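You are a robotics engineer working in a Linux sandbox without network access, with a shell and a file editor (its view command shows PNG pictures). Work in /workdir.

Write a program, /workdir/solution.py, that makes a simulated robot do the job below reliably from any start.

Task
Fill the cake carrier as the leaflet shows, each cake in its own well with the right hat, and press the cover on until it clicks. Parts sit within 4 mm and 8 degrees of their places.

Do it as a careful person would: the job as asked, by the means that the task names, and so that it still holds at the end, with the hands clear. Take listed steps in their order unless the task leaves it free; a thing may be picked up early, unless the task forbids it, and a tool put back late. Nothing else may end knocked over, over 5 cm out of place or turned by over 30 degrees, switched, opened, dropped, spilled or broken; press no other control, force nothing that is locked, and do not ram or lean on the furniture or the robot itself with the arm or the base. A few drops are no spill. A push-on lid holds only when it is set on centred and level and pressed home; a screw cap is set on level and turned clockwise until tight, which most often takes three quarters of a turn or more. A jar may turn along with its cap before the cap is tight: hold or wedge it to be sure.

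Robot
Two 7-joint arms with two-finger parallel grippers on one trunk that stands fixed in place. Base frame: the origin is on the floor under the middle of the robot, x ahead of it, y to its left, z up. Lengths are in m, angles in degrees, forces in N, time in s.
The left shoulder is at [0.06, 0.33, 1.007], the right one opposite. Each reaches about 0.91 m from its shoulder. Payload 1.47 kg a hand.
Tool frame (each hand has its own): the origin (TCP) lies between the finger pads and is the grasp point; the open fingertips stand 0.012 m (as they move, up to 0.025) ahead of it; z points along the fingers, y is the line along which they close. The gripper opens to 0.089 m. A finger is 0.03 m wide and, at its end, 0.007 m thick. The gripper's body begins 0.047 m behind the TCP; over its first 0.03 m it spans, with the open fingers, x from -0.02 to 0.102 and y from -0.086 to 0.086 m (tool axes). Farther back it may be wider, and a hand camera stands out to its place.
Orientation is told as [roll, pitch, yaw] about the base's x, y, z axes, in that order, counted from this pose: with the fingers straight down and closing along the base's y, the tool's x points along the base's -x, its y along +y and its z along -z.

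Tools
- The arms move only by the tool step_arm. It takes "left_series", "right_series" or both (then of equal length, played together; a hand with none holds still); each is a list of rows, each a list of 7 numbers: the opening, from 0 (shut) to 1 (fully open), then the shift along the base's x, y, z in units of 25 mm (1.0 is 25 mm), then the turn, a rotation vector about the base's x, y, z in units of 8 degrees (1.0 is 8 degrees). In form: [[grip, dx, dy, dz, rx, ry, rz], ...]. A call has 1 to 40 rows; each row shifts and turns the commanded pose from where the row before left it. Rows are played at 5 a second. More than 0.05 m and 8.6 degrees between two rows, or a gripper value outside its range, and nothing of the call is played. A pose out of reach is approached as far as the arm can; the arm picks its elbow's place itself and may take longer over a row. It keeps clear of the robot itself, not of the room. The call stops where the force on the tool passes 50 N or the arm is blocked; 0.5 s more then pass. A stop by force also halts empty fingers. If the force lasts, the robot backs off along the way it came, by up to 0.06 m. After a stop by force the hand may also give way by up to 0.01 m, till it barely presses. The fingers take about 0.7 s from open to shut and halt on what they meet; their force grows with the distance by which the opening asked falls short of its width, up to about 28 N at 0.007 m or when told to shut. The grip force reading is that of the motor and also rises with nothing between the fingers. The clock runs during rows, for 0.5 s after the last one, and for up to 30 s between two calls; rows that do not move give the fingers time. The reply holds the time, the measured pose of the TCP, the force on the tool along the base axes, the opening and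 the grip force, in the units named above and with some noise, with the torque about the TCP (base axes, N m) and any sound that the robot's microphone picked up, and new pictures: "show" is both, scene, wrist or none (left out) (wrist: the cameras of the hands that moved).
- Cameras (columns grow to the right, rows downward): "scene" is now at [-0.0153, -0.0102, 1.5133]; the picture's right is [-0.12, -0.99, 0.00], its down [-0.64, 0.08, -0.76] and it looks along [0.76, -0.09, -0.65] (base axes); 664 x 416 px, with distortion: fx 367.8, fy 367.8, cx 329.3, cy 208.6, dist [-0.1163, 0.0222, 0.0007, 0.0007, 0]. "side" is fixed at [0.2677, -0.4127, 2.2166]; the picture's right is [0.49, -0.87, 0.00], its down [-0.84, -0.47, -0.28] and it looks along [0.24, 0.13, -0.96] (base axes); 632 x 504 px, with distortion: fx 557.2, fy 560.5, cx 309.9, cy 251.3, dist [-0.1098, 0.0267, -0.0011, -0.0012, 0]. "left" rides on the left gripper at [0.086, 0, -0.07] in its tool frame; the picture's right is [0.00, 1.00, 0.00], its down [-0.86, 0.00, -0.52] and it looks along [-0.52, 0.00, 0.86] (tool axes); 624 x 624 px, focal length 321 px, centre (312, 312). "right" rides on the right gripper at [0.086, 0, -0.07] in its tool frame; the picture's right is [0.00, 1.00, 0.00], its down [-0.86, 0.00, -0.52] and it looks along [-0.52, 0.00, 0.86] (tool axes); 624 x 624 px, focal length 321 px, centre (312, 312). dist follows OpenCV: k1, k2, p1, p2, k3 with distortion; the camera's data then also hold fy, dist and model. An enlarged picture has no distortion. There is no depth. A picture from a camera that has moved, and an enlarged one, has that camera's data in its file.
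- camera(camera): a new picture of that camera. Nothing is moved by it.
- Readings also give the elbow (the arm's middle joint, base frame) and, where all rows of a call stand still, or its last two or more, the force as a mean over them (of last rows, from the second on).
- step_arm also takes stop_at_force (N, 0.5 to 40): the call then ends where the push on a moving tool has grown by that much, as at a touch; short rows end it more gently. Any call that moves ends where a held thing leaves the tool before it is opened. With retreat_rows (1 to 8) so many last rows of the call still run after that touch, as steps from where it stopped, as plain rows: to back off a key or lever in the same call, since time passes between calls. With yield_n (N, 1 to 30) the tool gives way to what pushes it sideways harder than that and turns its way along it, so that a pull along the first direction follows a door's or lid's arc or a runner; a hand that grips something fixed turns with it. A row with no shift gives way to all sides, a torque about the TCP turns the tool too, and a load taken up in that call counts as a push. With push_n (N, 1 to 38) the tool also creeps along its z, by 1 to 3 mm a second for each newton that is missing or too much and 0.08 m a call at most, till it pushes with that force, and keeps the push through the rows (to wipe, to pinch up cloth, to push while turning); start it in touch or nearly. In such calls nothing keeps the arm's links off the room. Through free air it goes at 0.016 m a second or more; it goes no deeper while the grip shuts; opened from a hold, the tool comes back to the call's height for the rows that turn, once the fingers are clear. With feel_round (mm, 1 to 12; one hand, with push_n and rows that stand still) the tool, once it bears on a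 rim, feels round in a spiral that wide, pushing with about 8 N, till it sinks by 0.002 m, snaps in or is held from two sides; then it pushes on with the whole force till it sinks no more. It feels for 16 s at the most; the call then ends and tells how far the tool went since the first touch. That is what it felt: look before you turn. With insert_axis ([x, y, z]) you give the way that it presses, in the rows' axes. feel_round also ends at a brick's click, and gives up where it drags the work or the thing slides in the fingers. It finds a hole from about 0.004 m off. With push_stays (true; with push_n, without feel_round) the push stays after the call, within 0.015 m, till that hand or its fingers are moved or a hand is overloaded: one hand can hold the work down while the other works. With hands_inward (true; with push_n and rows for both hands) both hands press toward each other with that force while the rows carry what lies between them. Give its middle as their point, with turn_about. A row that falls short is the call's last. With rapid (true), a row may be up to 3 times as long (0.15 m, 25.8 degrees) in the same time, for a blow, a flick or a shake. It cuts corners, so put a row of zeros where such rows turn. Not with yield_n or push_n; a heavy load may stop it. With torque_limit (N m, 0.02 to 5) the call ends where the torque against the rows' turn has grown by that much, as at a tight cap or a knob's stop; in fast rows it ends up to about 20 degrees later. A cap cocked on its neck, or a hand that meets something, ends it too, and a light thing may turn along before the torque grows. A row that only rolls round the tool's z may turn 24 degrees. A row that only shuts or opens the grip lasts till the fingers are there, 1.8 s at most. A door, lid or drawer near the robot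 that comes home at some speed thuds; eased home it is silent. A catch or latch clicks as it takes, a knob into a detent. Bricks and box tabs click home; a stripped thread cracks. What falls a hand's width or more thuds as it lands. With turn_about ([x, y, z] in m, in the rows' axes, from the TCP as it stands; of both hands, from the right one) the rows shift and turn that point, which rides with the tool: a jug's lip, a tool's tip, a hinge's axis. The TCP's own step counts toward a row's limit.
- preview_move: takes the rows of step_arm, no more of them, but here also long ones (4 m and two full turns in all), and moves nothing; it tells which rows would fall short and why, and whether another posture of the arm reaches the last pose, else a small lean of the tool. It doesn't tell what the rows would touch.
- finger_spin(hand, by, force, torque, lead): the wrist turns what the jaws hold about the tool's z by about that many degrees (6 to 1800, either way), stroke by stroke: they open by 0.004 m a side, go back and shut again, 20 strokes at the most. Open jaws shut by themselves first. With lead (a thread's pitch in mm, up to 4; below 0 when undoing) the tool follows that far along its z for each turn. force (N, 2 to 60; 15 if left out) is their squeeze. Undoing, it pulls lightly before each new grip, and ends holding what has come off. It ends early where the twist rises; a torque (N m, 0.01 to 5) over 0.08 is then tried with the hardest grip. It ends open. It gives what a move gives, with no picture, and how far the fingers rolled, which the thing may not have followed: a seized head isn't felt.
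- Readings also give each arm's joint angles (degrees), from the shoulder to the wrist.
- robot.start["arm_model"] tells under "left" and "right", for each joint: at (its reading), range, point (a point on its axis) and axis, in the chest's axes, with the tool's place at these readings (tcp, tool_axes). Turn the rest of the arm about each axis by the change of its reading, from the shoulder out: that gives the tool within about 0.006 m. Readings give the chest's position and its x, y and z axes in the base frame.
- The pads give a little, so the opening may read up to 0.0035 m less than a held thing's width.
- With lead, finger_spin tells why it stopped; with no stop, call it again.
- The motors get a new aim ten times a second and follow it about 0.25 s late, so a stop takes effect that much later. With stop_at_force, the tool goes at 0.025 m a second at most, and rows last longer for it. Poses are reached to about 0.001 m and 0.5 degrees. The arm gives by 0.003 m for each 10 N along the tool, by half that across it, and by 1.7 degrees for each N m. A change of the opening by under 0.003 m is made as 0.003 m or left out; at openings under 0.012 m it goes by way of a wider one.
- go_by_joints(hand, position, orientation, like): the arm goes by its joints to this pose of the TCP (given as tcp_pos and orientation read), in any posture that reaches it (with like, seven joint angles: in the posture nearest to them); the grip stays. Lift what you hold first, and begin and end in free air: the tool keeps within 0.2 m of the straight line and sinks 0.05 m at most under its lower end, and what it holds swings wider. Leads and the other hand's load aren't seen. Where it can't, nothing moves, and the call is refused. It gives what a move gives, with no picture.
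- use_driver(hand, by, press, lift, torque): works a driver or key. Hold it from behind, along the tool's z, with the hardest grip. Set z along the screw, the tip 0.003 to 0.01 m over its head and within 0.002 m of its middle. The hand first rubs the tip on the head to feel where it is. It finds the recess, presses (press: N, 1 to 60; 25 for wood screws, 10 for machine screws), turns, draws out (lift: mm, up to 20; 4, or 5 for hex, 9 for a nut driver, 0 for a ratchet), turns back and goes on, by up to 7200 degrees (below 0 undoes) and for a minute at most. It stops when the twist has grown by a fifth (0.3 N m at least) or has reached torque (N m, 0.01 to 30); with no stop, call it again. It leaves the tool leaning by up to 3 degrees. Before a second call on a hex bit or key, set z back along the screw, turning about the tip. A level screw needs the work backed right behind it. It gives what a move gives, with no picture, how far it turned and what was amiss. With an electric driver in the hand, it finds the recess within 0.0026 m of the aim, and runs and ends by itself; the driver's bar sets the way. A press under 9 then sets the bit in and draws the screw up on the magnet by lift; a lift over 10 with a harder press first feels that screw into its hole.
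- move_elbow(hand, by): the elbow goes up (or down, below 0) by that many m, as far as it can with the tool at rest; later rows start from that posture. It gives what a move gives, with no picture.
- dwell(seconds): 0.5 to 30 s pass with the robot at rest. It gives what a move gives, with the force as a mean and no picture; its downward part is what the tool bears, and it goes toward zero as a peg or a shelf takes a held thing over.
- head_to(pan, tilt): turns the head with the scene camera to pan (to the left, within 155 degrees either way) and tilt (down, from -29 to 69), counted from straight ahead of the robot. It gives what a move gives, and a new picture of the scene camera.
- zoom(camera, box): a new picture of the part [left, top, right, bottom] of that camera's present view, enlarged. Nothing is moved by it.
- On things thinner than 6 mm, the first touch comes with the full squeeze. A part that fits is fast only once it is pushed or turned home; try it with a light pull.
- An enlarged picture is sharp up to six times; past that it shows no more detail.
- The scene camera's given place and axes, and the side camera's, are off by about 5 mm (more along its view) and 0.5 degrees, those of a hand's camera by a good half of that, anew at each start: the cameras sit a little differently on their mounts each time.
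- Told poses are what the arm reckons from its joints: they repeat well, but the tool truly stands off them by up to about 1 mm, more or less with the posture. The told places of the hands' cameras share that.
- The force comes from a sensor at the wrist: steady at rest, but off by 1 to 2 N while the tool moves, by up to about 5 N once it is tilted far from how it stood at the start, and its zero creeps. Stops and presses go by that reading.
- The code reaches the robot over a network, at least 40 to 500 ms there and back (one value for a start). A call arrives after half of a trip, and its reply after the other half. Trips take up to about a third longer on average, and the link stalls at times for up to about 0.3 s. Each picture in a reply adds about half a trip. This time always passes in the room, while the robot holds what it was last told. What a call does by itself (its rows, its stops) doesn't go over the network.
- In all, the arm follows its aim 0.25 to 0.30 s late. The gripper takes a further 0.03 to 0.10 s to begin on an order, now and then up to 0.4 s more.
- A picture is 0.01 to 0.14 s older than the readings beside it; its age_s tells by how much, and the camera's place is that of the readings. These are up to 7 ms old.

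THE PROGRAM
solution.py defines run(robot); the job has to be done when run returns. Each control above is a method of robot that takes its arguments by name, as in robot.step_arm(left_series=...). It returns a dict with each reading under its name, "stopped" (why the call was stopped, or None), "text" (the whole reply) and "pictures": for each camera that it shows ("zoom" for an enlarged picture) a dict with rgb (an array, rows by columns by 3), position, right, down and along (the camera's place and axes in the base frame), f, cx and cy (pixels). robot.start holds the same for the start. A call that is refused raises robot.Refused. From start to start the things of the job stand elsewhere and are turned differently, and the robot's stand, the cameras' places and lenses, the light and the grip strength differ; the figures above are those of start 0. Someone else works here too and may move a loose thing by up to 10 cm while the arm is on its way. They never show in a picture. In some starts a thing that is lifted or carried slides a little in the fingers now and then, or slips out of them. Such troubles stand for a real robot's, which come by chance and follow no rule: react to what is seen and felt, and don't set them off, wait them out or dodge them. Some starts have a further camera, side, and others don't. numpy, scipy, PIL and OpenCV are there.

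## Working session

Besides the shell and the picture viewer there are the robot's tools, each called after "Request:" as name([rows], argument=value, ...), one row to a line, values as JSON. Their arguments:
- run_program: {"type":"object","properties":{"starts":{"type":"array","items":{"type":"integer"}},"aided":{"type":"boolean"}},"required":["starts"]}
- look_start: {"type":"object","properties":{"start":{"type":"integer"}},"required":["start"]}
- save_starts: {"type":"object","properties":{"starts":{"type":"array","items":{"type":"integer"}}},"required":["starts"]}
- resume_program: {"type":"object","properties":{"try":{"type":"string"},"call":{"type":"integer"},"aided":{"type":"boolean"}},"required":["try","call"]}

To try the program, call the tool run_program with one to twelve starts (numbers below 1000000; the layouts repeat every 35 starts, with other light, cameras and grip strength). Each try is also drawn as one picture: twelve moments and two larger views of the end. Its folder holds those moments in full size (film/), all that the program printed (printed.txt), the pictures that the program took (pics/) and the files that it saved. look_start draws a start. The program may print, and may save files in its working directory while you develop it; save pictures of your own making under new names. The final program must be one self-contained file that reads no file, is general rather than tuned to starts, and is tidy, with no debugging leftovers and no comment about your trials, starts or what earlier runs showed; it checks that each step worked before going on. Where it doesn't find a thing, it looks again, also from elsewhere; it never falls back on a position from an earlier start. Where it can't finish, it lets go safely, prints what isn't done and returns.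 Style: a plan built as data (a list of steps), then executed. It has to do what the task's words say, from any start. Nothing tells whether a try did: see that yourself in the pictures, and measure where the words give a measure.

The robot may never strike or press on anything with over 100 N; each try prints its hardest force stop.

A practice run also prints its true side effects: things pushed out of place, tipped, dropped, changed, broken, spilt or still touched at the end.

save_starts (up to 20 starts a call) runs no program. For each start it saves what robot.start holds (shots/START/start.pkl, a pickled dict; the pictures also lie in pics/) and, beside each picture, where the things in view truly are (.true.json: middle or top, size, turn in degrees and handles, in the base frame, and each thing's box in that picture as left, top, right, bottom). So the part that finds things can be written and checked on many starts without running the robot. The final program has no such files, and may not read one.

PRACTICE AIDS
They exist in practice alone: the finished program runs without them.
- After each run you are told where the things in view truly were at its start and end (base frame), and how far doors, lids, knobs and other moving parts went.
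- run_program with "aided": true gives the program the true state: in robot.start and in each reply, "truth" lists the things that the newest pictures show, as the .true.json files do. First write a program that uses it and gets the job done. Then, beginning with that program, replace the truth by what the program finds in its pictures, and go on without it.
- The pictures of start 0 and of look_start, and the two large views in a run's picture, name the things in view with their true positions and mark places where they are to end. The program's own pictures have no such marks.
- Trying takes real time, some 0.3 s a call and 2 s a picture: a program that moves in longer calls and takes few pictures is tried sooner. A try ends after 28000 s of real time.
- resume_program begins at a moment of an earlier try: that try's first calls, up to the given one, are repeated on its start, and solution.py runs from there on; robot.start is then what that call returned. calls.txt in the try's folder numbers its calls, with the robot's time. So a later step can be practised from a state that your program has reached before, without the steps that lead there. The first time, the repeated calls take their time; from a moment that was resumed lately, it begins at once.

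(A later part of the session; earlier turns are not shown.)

```bash
cd /workdir && ls && cat kin.py && cat devlib.py
```

```text
devlib.py
dv.py
exp.py
exp_hat.py
kin.py
mont.py
pics
runs
shots
solution.py
start0
tab.py
import numpy as np
from scipy.spatial.transform import Rotation as Rot
def rot_z(a):
    a=np.asarray(a,float); c,s=np.cos(a),np.sin(a); R=np.zeros(a.shape+(3,3))
    R[...,0,0]=c;R[...,1,1]=c;R[...,0,1]=-s;R[...,1,0]=s;R[...,2,2]=1
    return R
def rot_y(a):
    a=np.asarray(a,float); c,s=np.cos(a),np.sin(a); R=np.zeros(a.shape+(3,3))
    R[...,0,0]=c;R[...,2,2]=c;R[...,0,2]=s;R[...,2,0]=-s;R[...,1,1]=1
    return R
def unit(v):
    v=np.asarray(v,float); return v/np.linalg.norm(v,axis=-1,keepdims=True)
def wrap(a): return (a+np.pi)%(2*np.pi)-np.pi
class Arm:
    UPPER=np.array([0.0525,0,0.293]); FORE=np.array([-0.0775,0,0.3425]); HAND=np.array([-0.076,0,0.2468]); FLIP=np.diag([-1.,-1,1])
    def __init__(s,start,hand):
        m=start['arm_model'][hand]
        s.hand=hand; s.range=np.radians(m['range']); s.shoulder=np.array(start['chest position'])+m['point'][0]
        s.side=1 if hand=='left' else -1
    def frames(s,q):
        q=np.atleast_2d(q); k=-s.side
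        R2=rot_z(k*q[:,0])@rot_y(q[:,1]); R3=R2@rot_z(k*q[:,2]); E=s.shoulder+R3@s.UPPER
        R4=R3@rot_y(q[:,3]); W=E+R4@s.FORE; R5=R4@rot_z(k*q[:,4]); R6=R5@rot_y(q[:,5])
        return dict(R2=R2,R3=R3,R4=R4,R5=R5,R6=R6,E=E,W=W,p=W+R6@s.HAND,R=R6@rot_z(k*q[:,6])@s.FLIP)
    def ik(s,p,R,step=2.0,margin=6):
        k=-s.side
        q7=np.radians(np.arange(-174,175,step)); R6=R@s.FLIP@rot_z(-k*q7); v=p-R6@s.HAND-s.shoulder
        a,b=np.linalg.norm(s.UPPER),np.linalg.norm(s.FORE); L=np.linalg.norm(v,axis=1)
        c=(L**2-a*a-b*b)/(2*a*b); ok=np.abs(c)<1
        q7,R6,v,L,c=q7[ok],R6[ok],v[ok],L[ok],c[ok]
        q4=np.arccos(c)+np.arctan2(s.UPPER[0],s.UPPER[2])-np.arctan2(s.FORE[0],s.FORE[2])
        Ry=rot_y(q4); v3=(s.UPPER+Ry@s.FORE)/L[:,None]; f3=Ry[:,:,2]; v=v/L[:,None]
        cg=(v3*f3).sum(1); n3=f3-cg[:,None]*v3; sg=np.linalg.norm(n3,axis=1); n3/=sg[:,None]
        y=R6[:,:,1]; yv=(y*v).sum(1); e1=y-yv[:,None]*v; m=np.linalg.norm(e1,axis=1)+1e-12; e1/=m[:,None]; e2=np.cross(v,e1)
        t=-cg*yv/(sg*m); ok=np.abs(t)<1; u=np.sqrt(np.clip(1-t*t,0,1)); out=[]
        for sgn in (1,-1):
            n=t[:,None]*e1+sgn*u[:,None]*e2
            R3=np.stack([v,n,np.cross(v,n)],-1)@np.stack([v3,n3,np.cross(v3,n3)],-2)
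            D=np.swapaxes(R3@Ry,1,2)@R6
            q5=np.arctan2(-D[:,0,1],D[:,1,1]); q6=np.arctan2(-D[:,2,0],D[:,2,2])
            q2=np.arccos(np.clip(R3[:,2,2],-1,1)); q1=np.arctan2(R3[:,1,2],R3[:,0,2]); q3=np.arctan2(R3[:,2,1],-R3[:,2,0])
            for q in ([k*q1,q2,k*q3],[wrap(k*q1+np.pi),-q2,wrap(k*q3+np.pi)]):
                out.append(np.stack([*q,q4,k*q5,q6,q7],1)[ok])
        q=np.vstack(out); g=np.radians(margin)
        return q[((q>s.range[:,0]+g)&(q<s.range[:,1]-g)).all(1)]
    def balls(s,q):
        F=s.frames(q); o=s.side; S=np.broadcast_to(s.shoulder,F['E'].shape)
        spec=[(S,'R2',[(0,.085*o,0,.055),(0,.08*o,.1,.055),(0,0,.17,.055)]),
              (F['E'],'R4',[(0,0,0,.055),(0,.09*o,0,.052),(-.0775,.085*o,.06,.052),(-.0775,0,.08,.05),(-.0775,0,.17,.05)]),
              (F['W'],'R5',[(0,.04*o,-.13,.045),(0,.075*o,-.07,.04),(0,.075*o,0,.045)]),
              (F['W'],'R6',[(0,0,0,.047),(-.076,0,-.025,.047),(-.076,0,.02,.045),(-.076,0,.07,.043)])]
        P=[c[:,None]+np.einsum('nij,kj->nki',F[k],np.array(v)[:,:3]) for c,k,v in spec]
        return np.concatenate(P,1),np.concatenate([np.array(v)[:,3] for _,_,v in spec])
    def pick(s,p,R,wall=0.6,near=None):
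        q=s.ik(p,R)
        if not len(q): return None
        P,r=s.balls(q); F=s.frames(q)
        ok=((P[:,:,1]+r).max(1)<wall)&((P[:,:,2]-r).min(1)>0.76)
        if not ok.any(): return None
        cost=0.5*(q[:,0]**2+q[:,2]**2)+0.1*q[:,4]**2-5*F['E'][:,2]+0.1*q[:,6]**2
        if near is not None: cost+=0.2*((q-near)**2).sum(1)
        cost[~ok]=1e9
        return q[np.argmin(cost)]
import numpy as np, cv2, pickle
from scipy.spatial.transform import Rotation as Rot
R0=np.diag([-1.,1,-1])
def R_of(o): return Rot.from_euler('xyz',o,degrees=True).as_matrix()@R0
def o_of(R): return Rot.from_matrix(R@R0).as_euler('xyz',degrees=True)
def rot(axis,deg): return Rot.from_rotvec(np.radians(deg)*np.array(axis,float)/np.linalg.norm(axis)).as_matrix()
X,Y,Z=np.eye(3)
def tool(yaw,tilt,spin=0):
    "fingers lean forward along heading yaw by tilt; spin 0: camera on the near/under side, 180: camera far/up"
    return rot(Z,yaw)@rot(Y,-tilt)@R0@rot(Z,spin)
class Bot:
    def __init__(s,robot):
        s.robot=robot; s.r=robot.start; s.g={h:min(1,s.r[h+'_width']/0.0887) for h in('left','right')}; s.n=0; s.truth={}
    def pose(s,h): return np.array(s.r[h+'_tcp_pos']),R_of(s.r[h+'_orientation'])
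    def call(s,name,**k):
        r=getattr(s.robot,name)(**k); s.n+=1
        if 'left_tcp_pos' in r: s.r=r
        if r.get('stopped'): print('STOPPED',r['stopped'])
        return r
    def rows(s,h,p=None,R=None,g=None,v=0.04,w=7.5,frm=None):
        p0,Ra=frm or s.pose(h)
        p=p0 if p is None else np.array(p); R=Ra if R is None else R
        if g is not None: s.g[h]=g
        rv=Rot.from_matrix(R@Ra.T).as_rotvec(degrees=True)
        n=int(max(1,np.ceil(np.linalg.norm(p-p0)/v),np.ceil(np.linalg.norm(rv)/w)))
        return [[float(s.g[h]),*map(float,(p-p0)/n/0.025),*map(float,rv/n/8)]]*n
    def move(s,h,p=None,R=None,g=None,v=0.04,w=7.5,hold=0,**k):
        rows=s.rows(h,p,R,g,v,w)+[[float(s.g[h]),0,0,0,0,0,0]]*hold
        for i in range(0,len(rows),40):
            r=s.call('step_arm',**{h+'_series':rows[i:i+40]},**k)
            if r['stopped']: break
        s.report(h,p)
        return r
    def report(s,h,p=None):
        r=s.r
        print(s.n,r['time_s'],h,r[h+'_tcp_pos'],r[h+'_orientation'],'F',r[h+'_contact_force'],'w',r[h+'_width'],r[h+'_finger_force'],'q',r[h+'_joint angles'],'' if p is None else 'err %s'%np.round((np.array(r[h+'_tcp_pos'])-p)*1000,1),{k:v for k,v in r.items() if 'sound' in k or 'note' in k} or '')
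    def look(s,cam): return s.call('camera',camera=cam)
    def zoom_at(s,cam,pic,P,half):
        u=proj(pic,P)
        return s.call('zoom',camera=cam,box=[float(u[0]-half),float(u[1]-half),float(u[0]+half),float(u[1]+half)])
    def aim(s,h,P,R,dist,off=(0,0)):
        "put camera at dist from P"
        along=R@np.array([-0.52,0,0.86]); down=R@np.array([-0.86,0,-0.52])
        d=along+off[1]*down+off[0]*R[:,1]; d/=np.linalg.norm(d)
        c=np.array(P)-d*dist
        return s.move(h,c-R@np.array([0.086,0,-0.07]),R)
def proj(c,P):
    d=np.asarray(P,float)-np.array(c['position'])
    z=d@np.array(c['along'])
    return np.stack([c['cx']+c['f']*(d@np.array(c['right']))/z,c['cy']+c['f']*(d@np.array(c['down']))/z],-1)
def goto(b,h,p,R):
    A=Arm(b.robot.start,h); q=A.pick(np.array(p,float),R,near=np.radians(b.r[h+'_joint angles']))
    print('plan',np.round(np.degrees(q),1))
    r=b.call('go_by_joints',hand=h,position=[float(x) for x in p],orientation=[float(x) for x in o_of(R)],like=[float(x) for x in np.degrees(q)])
    b.report(h,np.array(p)); return r
def extra(r):
    return [l for l in r['text'].split('\n') if not l.startswith(('left_','right_','chest','head','time_s')) and 'joints allow' not in l]
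def truth(b,name,cam='scene'):
    r=b.look(cam)
    o=[t for t in r['truth'] if name in t['name']]
    for t in o: print('   T',t['name'],t['centre'],t['yaw'],t['tilt'])
    return o
```

```bash
cd /workdir && cat dv.py tab.py mont.py && cat exp_hat.py && cat exp.py && ls runs shots shots/4 shots/4/pics
```

```text
import json,numpy as np,cv2
def load(f):
    f=f.replace('.png','')
    c=json.load(open(f+'.json')); c={k:(np.array(v) if isinstance(v,list) else v) for k,v in c.items()}
    c['rgb']=cv2.imread(f+'.png')[:,:,::-1].copy(); return c
def ray(c,u):
    u=np.asarray(u,float)
    d=c['along']+((u[...,:1]-c['cx'])*c['right']+(u[...,1:]-c['cy'])*c['down'])/c['f']
    return d/np.linalg.norm(d,axis=-1,keepdims=True)
def onz(c,u,z):
    d=ray(c,u); return c['position']+d*((z-c['position'][2])/d[...,2:])
def proj(c,P):
    d=np.asarray(P,float)-np.array(c['position'])
    z=d@np.array(c['along'])
    return np.stack([c['cx']+c['f']*(d@np.array(c['right']))/z,c['cy']+c['f']*(d@np.array(c['down']))/z],-1)
np.set_printoptions(precision=4,suppress=True,linewidth=160)
def projd(c,P):
    d=np.asarray(P,float)-np.array(c['position'])
    z=d@np.array(c['along']); x=(d@np.array(c['right']))/z; y=(d@np.array(c['down']))/z
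    if 'dist' in c:
        k1,k2,p1,p2,k3=c['dist']; r2=x*x+y*y; k=1+k1*r2+k2*r2*r2+k3*r2**3
        x,y=x*k+2*p1*x*y+p2*(r2+2*x*x),y*k+p1*(r2+2*y*y)+2*p2*x*y
    return np.stack([c['cx']+c['f']*x,c['cy']+c.get('fy',c['f'])*y],-1)
def topview(c,z=0.74,x=(0.2,1.2),y=(-0.9,0.9),res=0.004):
    xs=np.arange(x[1],x[0],-res); ys=np.arange(y[1],y[0],-res)
    P=np.stack([*np.meshgrid(xs,ys,indexing='ij'),np.full((len(xs),len(ys)),z)],-1)
    u=projd(c,P).astype(np.float32)
    return cv2.remap(c['rgb'],u[...,0],u[...,1],cv2.INTER_LINEAR)
import json,glob,pickle,sys
def things(s):
    T={}
    for f in sorted(glob.glob(f'shots/{s}/pics/*.true.json')):
        for t in json.load(open(f))['things']:
            T[(t['name'],tuple(t['centre']))]=t
    return [T[k] for k in sorted(T)]
if __name__=='__main__':
  for s in map(int,sys.argv[1:]):
    d=pickle.load(open(f'shots/{s}/start.pkl','rb'))
    print('== start',s,list(d['pictures']),d['left_tcp_pos'],d['right_tcp_pos'],d['chest position'],d['head pan, tilt'])
    for t in things(s):
        print('  ',t['name'],t['centre'],t['size'],t['yaw'],t['tilt'],{k:v for k,v in t.items() if k not in('name','centre','size','yaw','tilt','box','foot_top_z')} or '')
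import sys
from PIL import Image, ImageDraw
def mont(files,out,cols=2,scale=1.0,label=True):
    ims=[Image.open(f).convert('RGB') for f in files]
    if scale!=1: ims=[i.resize((int(i.width*scale),int(i.height*scale)),Image.LANCZOS) for i in ims]
    W=max(i.width for i in ims);H=max(i.height for i in ims)
    rows=(len(ims)+cols-1)//cols
    m=Image.new('RGB',(W*cols,H*rows))
    for j,i in enumerate(ims):
        if label: ImageDraw.Draw(i).text((3,3),files[j].split('/')[-1],fill=(255,255,0))
        m.paste(i,((j%cols)*W,(j//cols)*H))
    m.save(out)
if __name__=='__main__':
    mont(sys.argv[4:],sys.argv[1],int(sys.argv[2]),float(sys.argv[3]))
W=0.0888
def ahead(w): return 0.055*np.cos(np.arcsin((w/2-0.009)/0.055))-0.030
def run(robot):
    b=Bot(robot)
    for cen,h,al,spin,Tu,cake,az in (([0.486,-0.261,0.7505],182.5,27,0,0.008,[0.586,-0.026],30),([0.486,-0.362,0.7505],183.6,58,180,0.002,[0.583,-0.108],10)):
        a=rot(Z,h)@rot(Y,13.3)@X; o=np.array(cen)-0.015*a; v=rot(Z,h)@rot(Y,13.3)@Z
        R=tool(h-180,al,spin)
        T=o+Tu*a; zt=0.741+0.015*np.sin(np.radians(al)); T=T+v*(zt-T[2])/v[2]
        c=T-R[:,2]*ahead(0.025)
        print('Tv',(T-o)@v)
        goto(b,"right",[0.5,-0.3,1.0],tool(0,30,spin)); goto(b,"right",c+[0,0,0.07],R)
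        b.move('right',c+[0,0,0.012],R,g=0.042/W,v=0.02,show='wrist')
        b.move('right',c-[0,0,0.004],R,v=0.003,stop_at_force=3)
        c1=b.pose('right')[0]; print('touch',c1-c)
        b.move('right',c1+[0,0,0.0015],R)
        b.move('right',g=0.018/W,hold=3,show='wrist')
        c1,R1=b.pose('right')
        b.move('right',c+[0,0,0.1],R,v=0.02,show='wrist'); truth(b,'blue')
        oh=R1.T@(o-c1); ah=R1.T@a
        beta=103.3-al
        R2=tool(az,beta,180-spin); print('axis',R2@ah)
        top=np.array([*cake,0.790]); c2=top-R2@oh
        goto(b,"right",[0.5,-0.25,1.0],tool(0,30,180-spin)); goto(b,"right",c2+[0,0,0.07],R2); r=b.look('right')
        b.move('right',c2+[0,0,0.022],R2,v=0.02); b.move('right',c2+[0,0,0.022],R2); r=b.look('right'); b.zoom_at('right',r['pictures']['right'],top+[0,0,0.02],100); truth(b,'blue')
        r=b.move('right',c2+[0,0,-0.002],R2,v=0.003,stop_at_force=2.5); print(extra(r)); truth(b,'blue')
        r=b.look('right'); b.zoom_at('right',r['pictures']['right'],top+[0,0,0.01],100)
        r=b.move('right',g=0.04/W,hold=3); print(extra(r)); truth(b,'blue')
        p=b.pose('right')[0]
        b.move('right',p-R2[:,2]*0.04+[0,0,0.04],R2,v=0.02)
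        r=b.look('right'); b.zoom_at('right',r['pictures']['right'],top+[0,0,0.01],70); truth(b,'blue'); truth(b,'lemon')
        b.move('right',p-R2[:,2]*0.04+[0,0,0.12],R2)
def run(robot):
    b=Bot(robot); A=Arm(robot.start,'right')
    home=[-2.1, -24.7, 13.8, 146.6, -0.5, 27.9, 12.4]
    def go(q,like=True):
        F=A.frames(np.radians(q))
        try:
            t=b.r['time_s']
            r=b.call('go_by_joints',hand='right',position=[float(x) for x in F['p'][0]],orientation=[float(x) for x in o_of(F['R'][0])],**(dict(like=[float(x) for x in q]) if like else {}))
            print(np.round(q),F['p'][0].round(2),'->',np.round(r['right_joint angles']).astype(int),round(r['time_s']-t,1),extra(r) or '')
            return True
        except robot.Refused as e: print(np.round(q),F['p'][0].round(2),'refused',e)
    T=np.array([19.6,41.5,11.7,135.6,0.4,-72.8,-8.]); H=np.array(home)
    if go(T,False): go(H)
    for f in (1,0.95,0.9,0.8,0.6):
        if go(H+(T-H)*f):
            for g in np.arange(f+0.05,1.01,0.05): go(H+(T-H)*g)
            break
    p=A.frames(np.radians(T)); 
    b.move('right',p['p'][0],p['R'][0],v=0.02)
    go(T); go(H)
runs:
002_start1
003_start4
004_start4
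005_start4
006_start4
007_start4
008_start4
009_start4
010_start4
011_start4
012_start4
013_start4

shots:
0
1
10
11
12
13
14
15
16
17
18
19
2
3
4
5
6
7
8
9

shots/4:
pics
start.pkl

shots/4/pics:
000_left.json
000_left.png
000_left.true.json
000_right.json
000_right.png
000_right.true.json
000_scene.json
000_scene.png
000_scene.true.json
000_side.json
000_side.png
000_side.true.json
```

```bash
cd /workdir && python3 tab.py 0 4 && python3 mont.py /tmp/m.png 2 1 start0/pics/000_scene.png start0/pics/000_side.png start0/pics/000_left.png start0/pics/000_right.png; ls runs/013_start4 runs/013_start4/pics; ls runs/002_start1/pics runs/003_start4/pics runs/004_start4/pics
```

```text
== start 0 ['scene', 'right', 'left', 'side'] [0.3814, 0.0883, 1.0654] [0.442, -0.3195, 1.021] [-0.0001, -0.0, 1.007] [-6.7, 40.5]
   blue hat pick [0.694, -0.239, 0.751] [0.025, 0.025, 0.064] -4.0 96 
   blue hat pick [0.724, -0.506, 0.75] [0.025, 0.025, 0.064] -86.0 103 
   chocolate bite cake [0.609, 0.321, 0.767] [0.051, 0.051, 0.046] 6.0 0 
   chocolate bite cake [0.611, 0.139, 0.767] [0.051, 0.051, 0.046] -40.0 0 
   clear carrier cover [0.86, -0.425, 0.811] [0.246, 0.174, 0.142] -162.0 0 
   green hat pick [0.701, -0.44, 0.75] [0.025, 0.025, 0.064] -139.0 103 
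   green hat pick [0.804, -0.297, 0.751] [0.025, 0.025, 0.064] -169.0 104 
   lemon bite cake [0.531, 0.241, 0.767] [0.051, 0.051, 0.046] 4.0 0 
   lemon bite cake [0.628, 0.232, 0.767] [0.051, 0.051, 0.046] -88.0 0 
   pick block [0.596, -0.377, 0.752] [0.28, 0.05, 0.024] -87.0 0 
   pink hat pick [0.543, -0.594, 0.751] [0.025, 0.025, 0.064] 126.0 104 
   pink hat pick [0.544, -0.156, 0.75] [0.025, 0.025, 0.064] 0.0 103 
   red velvet bite cake [0.502, 0.13, 0.765] [0.051, 0.051, 0.046] -94.0 7 
   red velvet bite cake [0.511, 0.326, 0.767] [0.051, 0.051, 0.046] 150.0 0 
   teal carrier base [0.674, -0.088, 0.751] [0.252, 0.18, 0.022] 93.0 0 
   white six well insert [0.775, 0.228, 0.761] [0.228, 0.156, 0.042] -89.0 0 
== start 4 ['scene', 'right', 'left', 'side'] [0.4865, 0.2312, 0.998] [0.3676, -0.1352, 1.0844] [-0.0, -0.0, 1.007] [0.7, 50.1]
   blue hat pick [0.486, -0.362, 0.75] [0.025, 0.025, 0.064] 134.0 103 
   blue hat pick [0.486, -0.261, 0.75] [0.025, 0.025, 0.064] 105.0 103 
   chocolate bite cake [0.607, 0.205, 0.767] [0.051, 0.051, 0.046] -90.0 0 
   chocolate bite cake [0.618, 0.392, 0.767] [0.051, 0.051, 0.046] 1.0 0 
   clear carrier cover [0.784, -0.353, 0.811] [0.246, 0.174, 0.142] 160.0 0 
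   green hat pick [0.49, -0.028, 0.751] [0.025, 0.025, 0.064] 1.0 104 
   green hat pick [0.497, -0.16, 0.75] [0.025, 0.025, 0.064] -2.0 103 
   lemon bite cake [0.526, 0.294, 0.767] [0.051, 0.051, 0.046] -90.0 0 
   lemon bite cake [0.628, 0.291, 0.767] [0.051, 0.051, 0.046] -17.0 0 
   pink hat pick [0.472, -0.107, 0.75] [0.025, 0.025, 0.064] -11.0 103 
   pink hat pick [0.765, 0.072, 0.75] [0.025, 0.025, 0.064] -90.0 103 
   red velvet bite cake [0.483, 0.375, 0.766] [0.051, 0.051, 0.046] -114.0 8 
   red velvet bite cake [0.513, 0.162, 0.767] [0.051, 0.051, 0.046] -154.0 0 
   small baking sheet [0.567, 0.293, 0.742] [0.27, 0.145, 0.004] -90.0 0 
   teal carrier base [0.659, -0.071, 0.751] [0.252, 0.18, 0.022] 177.0 0 
   white six well insert [0.774, 0.298, 0.761] [0.228, 0.156, 0.042] -84.0 0 
runs/013_start4:
calls.txt
film
film.png
printed.txt
solution.py
runs/002_start1/pics:
000_left.json
000_left.png
000_right.json
000_right.png
000_scene.json
000_scene.png
000_side.json
000_side.png

runs/003_start4/pics:
000_left.json
000_left.png
000_right.json
000_right.png
000_scene.json
000_scene.png
000_side.json
000_side.png
001_scene.json
001_scene.png
002_scene.json
002_scene.png
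003_zoom.json
003_zoom.png
004_zoom.json
004_zoom.png
005_zoom.json
005_zoom.png
006_zoom.json
006_zoom.png
007_zoom.json
007_zoom.png

runs/004_start4/pics:
000_left.json
000_left.png
000_right.json
000_right.png
000_scene.json
000_scene.png
000_side.json
000_side.png
003_right.json
003_right.png
004_zoom.json
004_zoom.png
007_right.json
007_right.png
008_zoom.json
008_zoom.png
010_right.json
010_right.png
011_zoom.json
011_zoom.png
012_right.json
012_right.png
013_zoom.json
013_zoom.png
017_right.json
017_right.png
018_zoom.json
018_zoom.png
019_right.json
019_right.png
020_zoom.json
020_zoom.png
023_left.json
023_left.png
024_zoom.json
024_zoom.png
028_left.json
028_left.png
029_zoom.json
029_zoom.png
032_left.json
032_left.png
033_zoom.json
033_zoom.pngls: cannot access 'runs/013_start4/pics': No such file or directory
```

View /tmp/m.png

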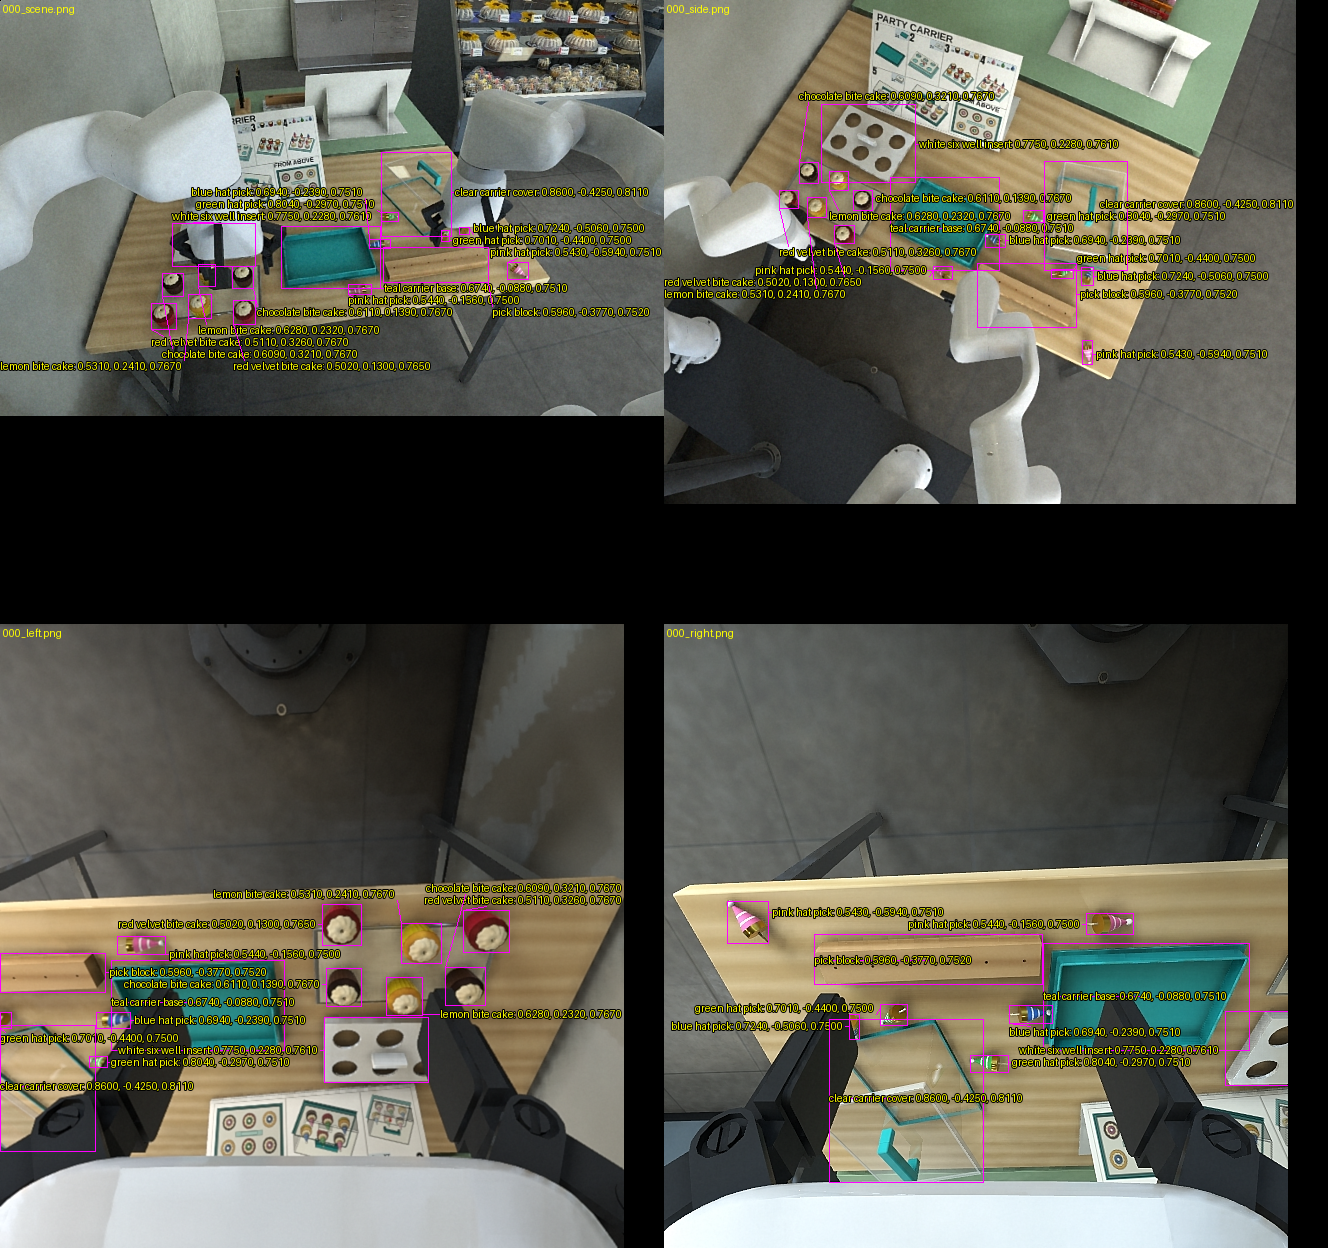

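```bash
cd /workdir && python3 mont.py /tmp/m.png 3 0.8 runs/004_start4/pics/0{04,08,11,13,18,20,24,29,33}_zoom.png; python3 mont.py /tmp/m2.png 3 0.8 runs/003_start4/pics/00{1,2}_scene.png runs/003_start4/pics/00{3,4,5,6,7}_zoom.png; cat runs/004_start4/pics/004_zoom.json; cat runs/003_start4/pics/003_zoom.json; cat runs/003_start4/calls.txt
```

```text
{"position": [0.5227, -0.2618, 0.9469], "right": [-0.0014, 1.0, -0.0008], "down": [0.9998, 0.0014, 0.0191], "along": [0.0191, -0.0007, -0.9998], "f": 1251.4, "cx": 304.2, "cy": 569.4, "age_s": 0.029}{"position": [-0.0144, 0.0001, 1.5139], "right": [0.0014, -1.0, 0.0], "down": [-0.6443, -0.0009, -0.7648], "along": [0.7648, 0.0011, -0.6443], "f": 1127.7, "cx": 364.8, "cy": 376.1, "age_s": 0.039}1 4.7 s step_arm
2 6.0 s head_to
3 6.3 s zoom
4 6.5 s zoom
5 6.7 s zoom
6 7.0 s zoom
7 7.2 s zoom
```

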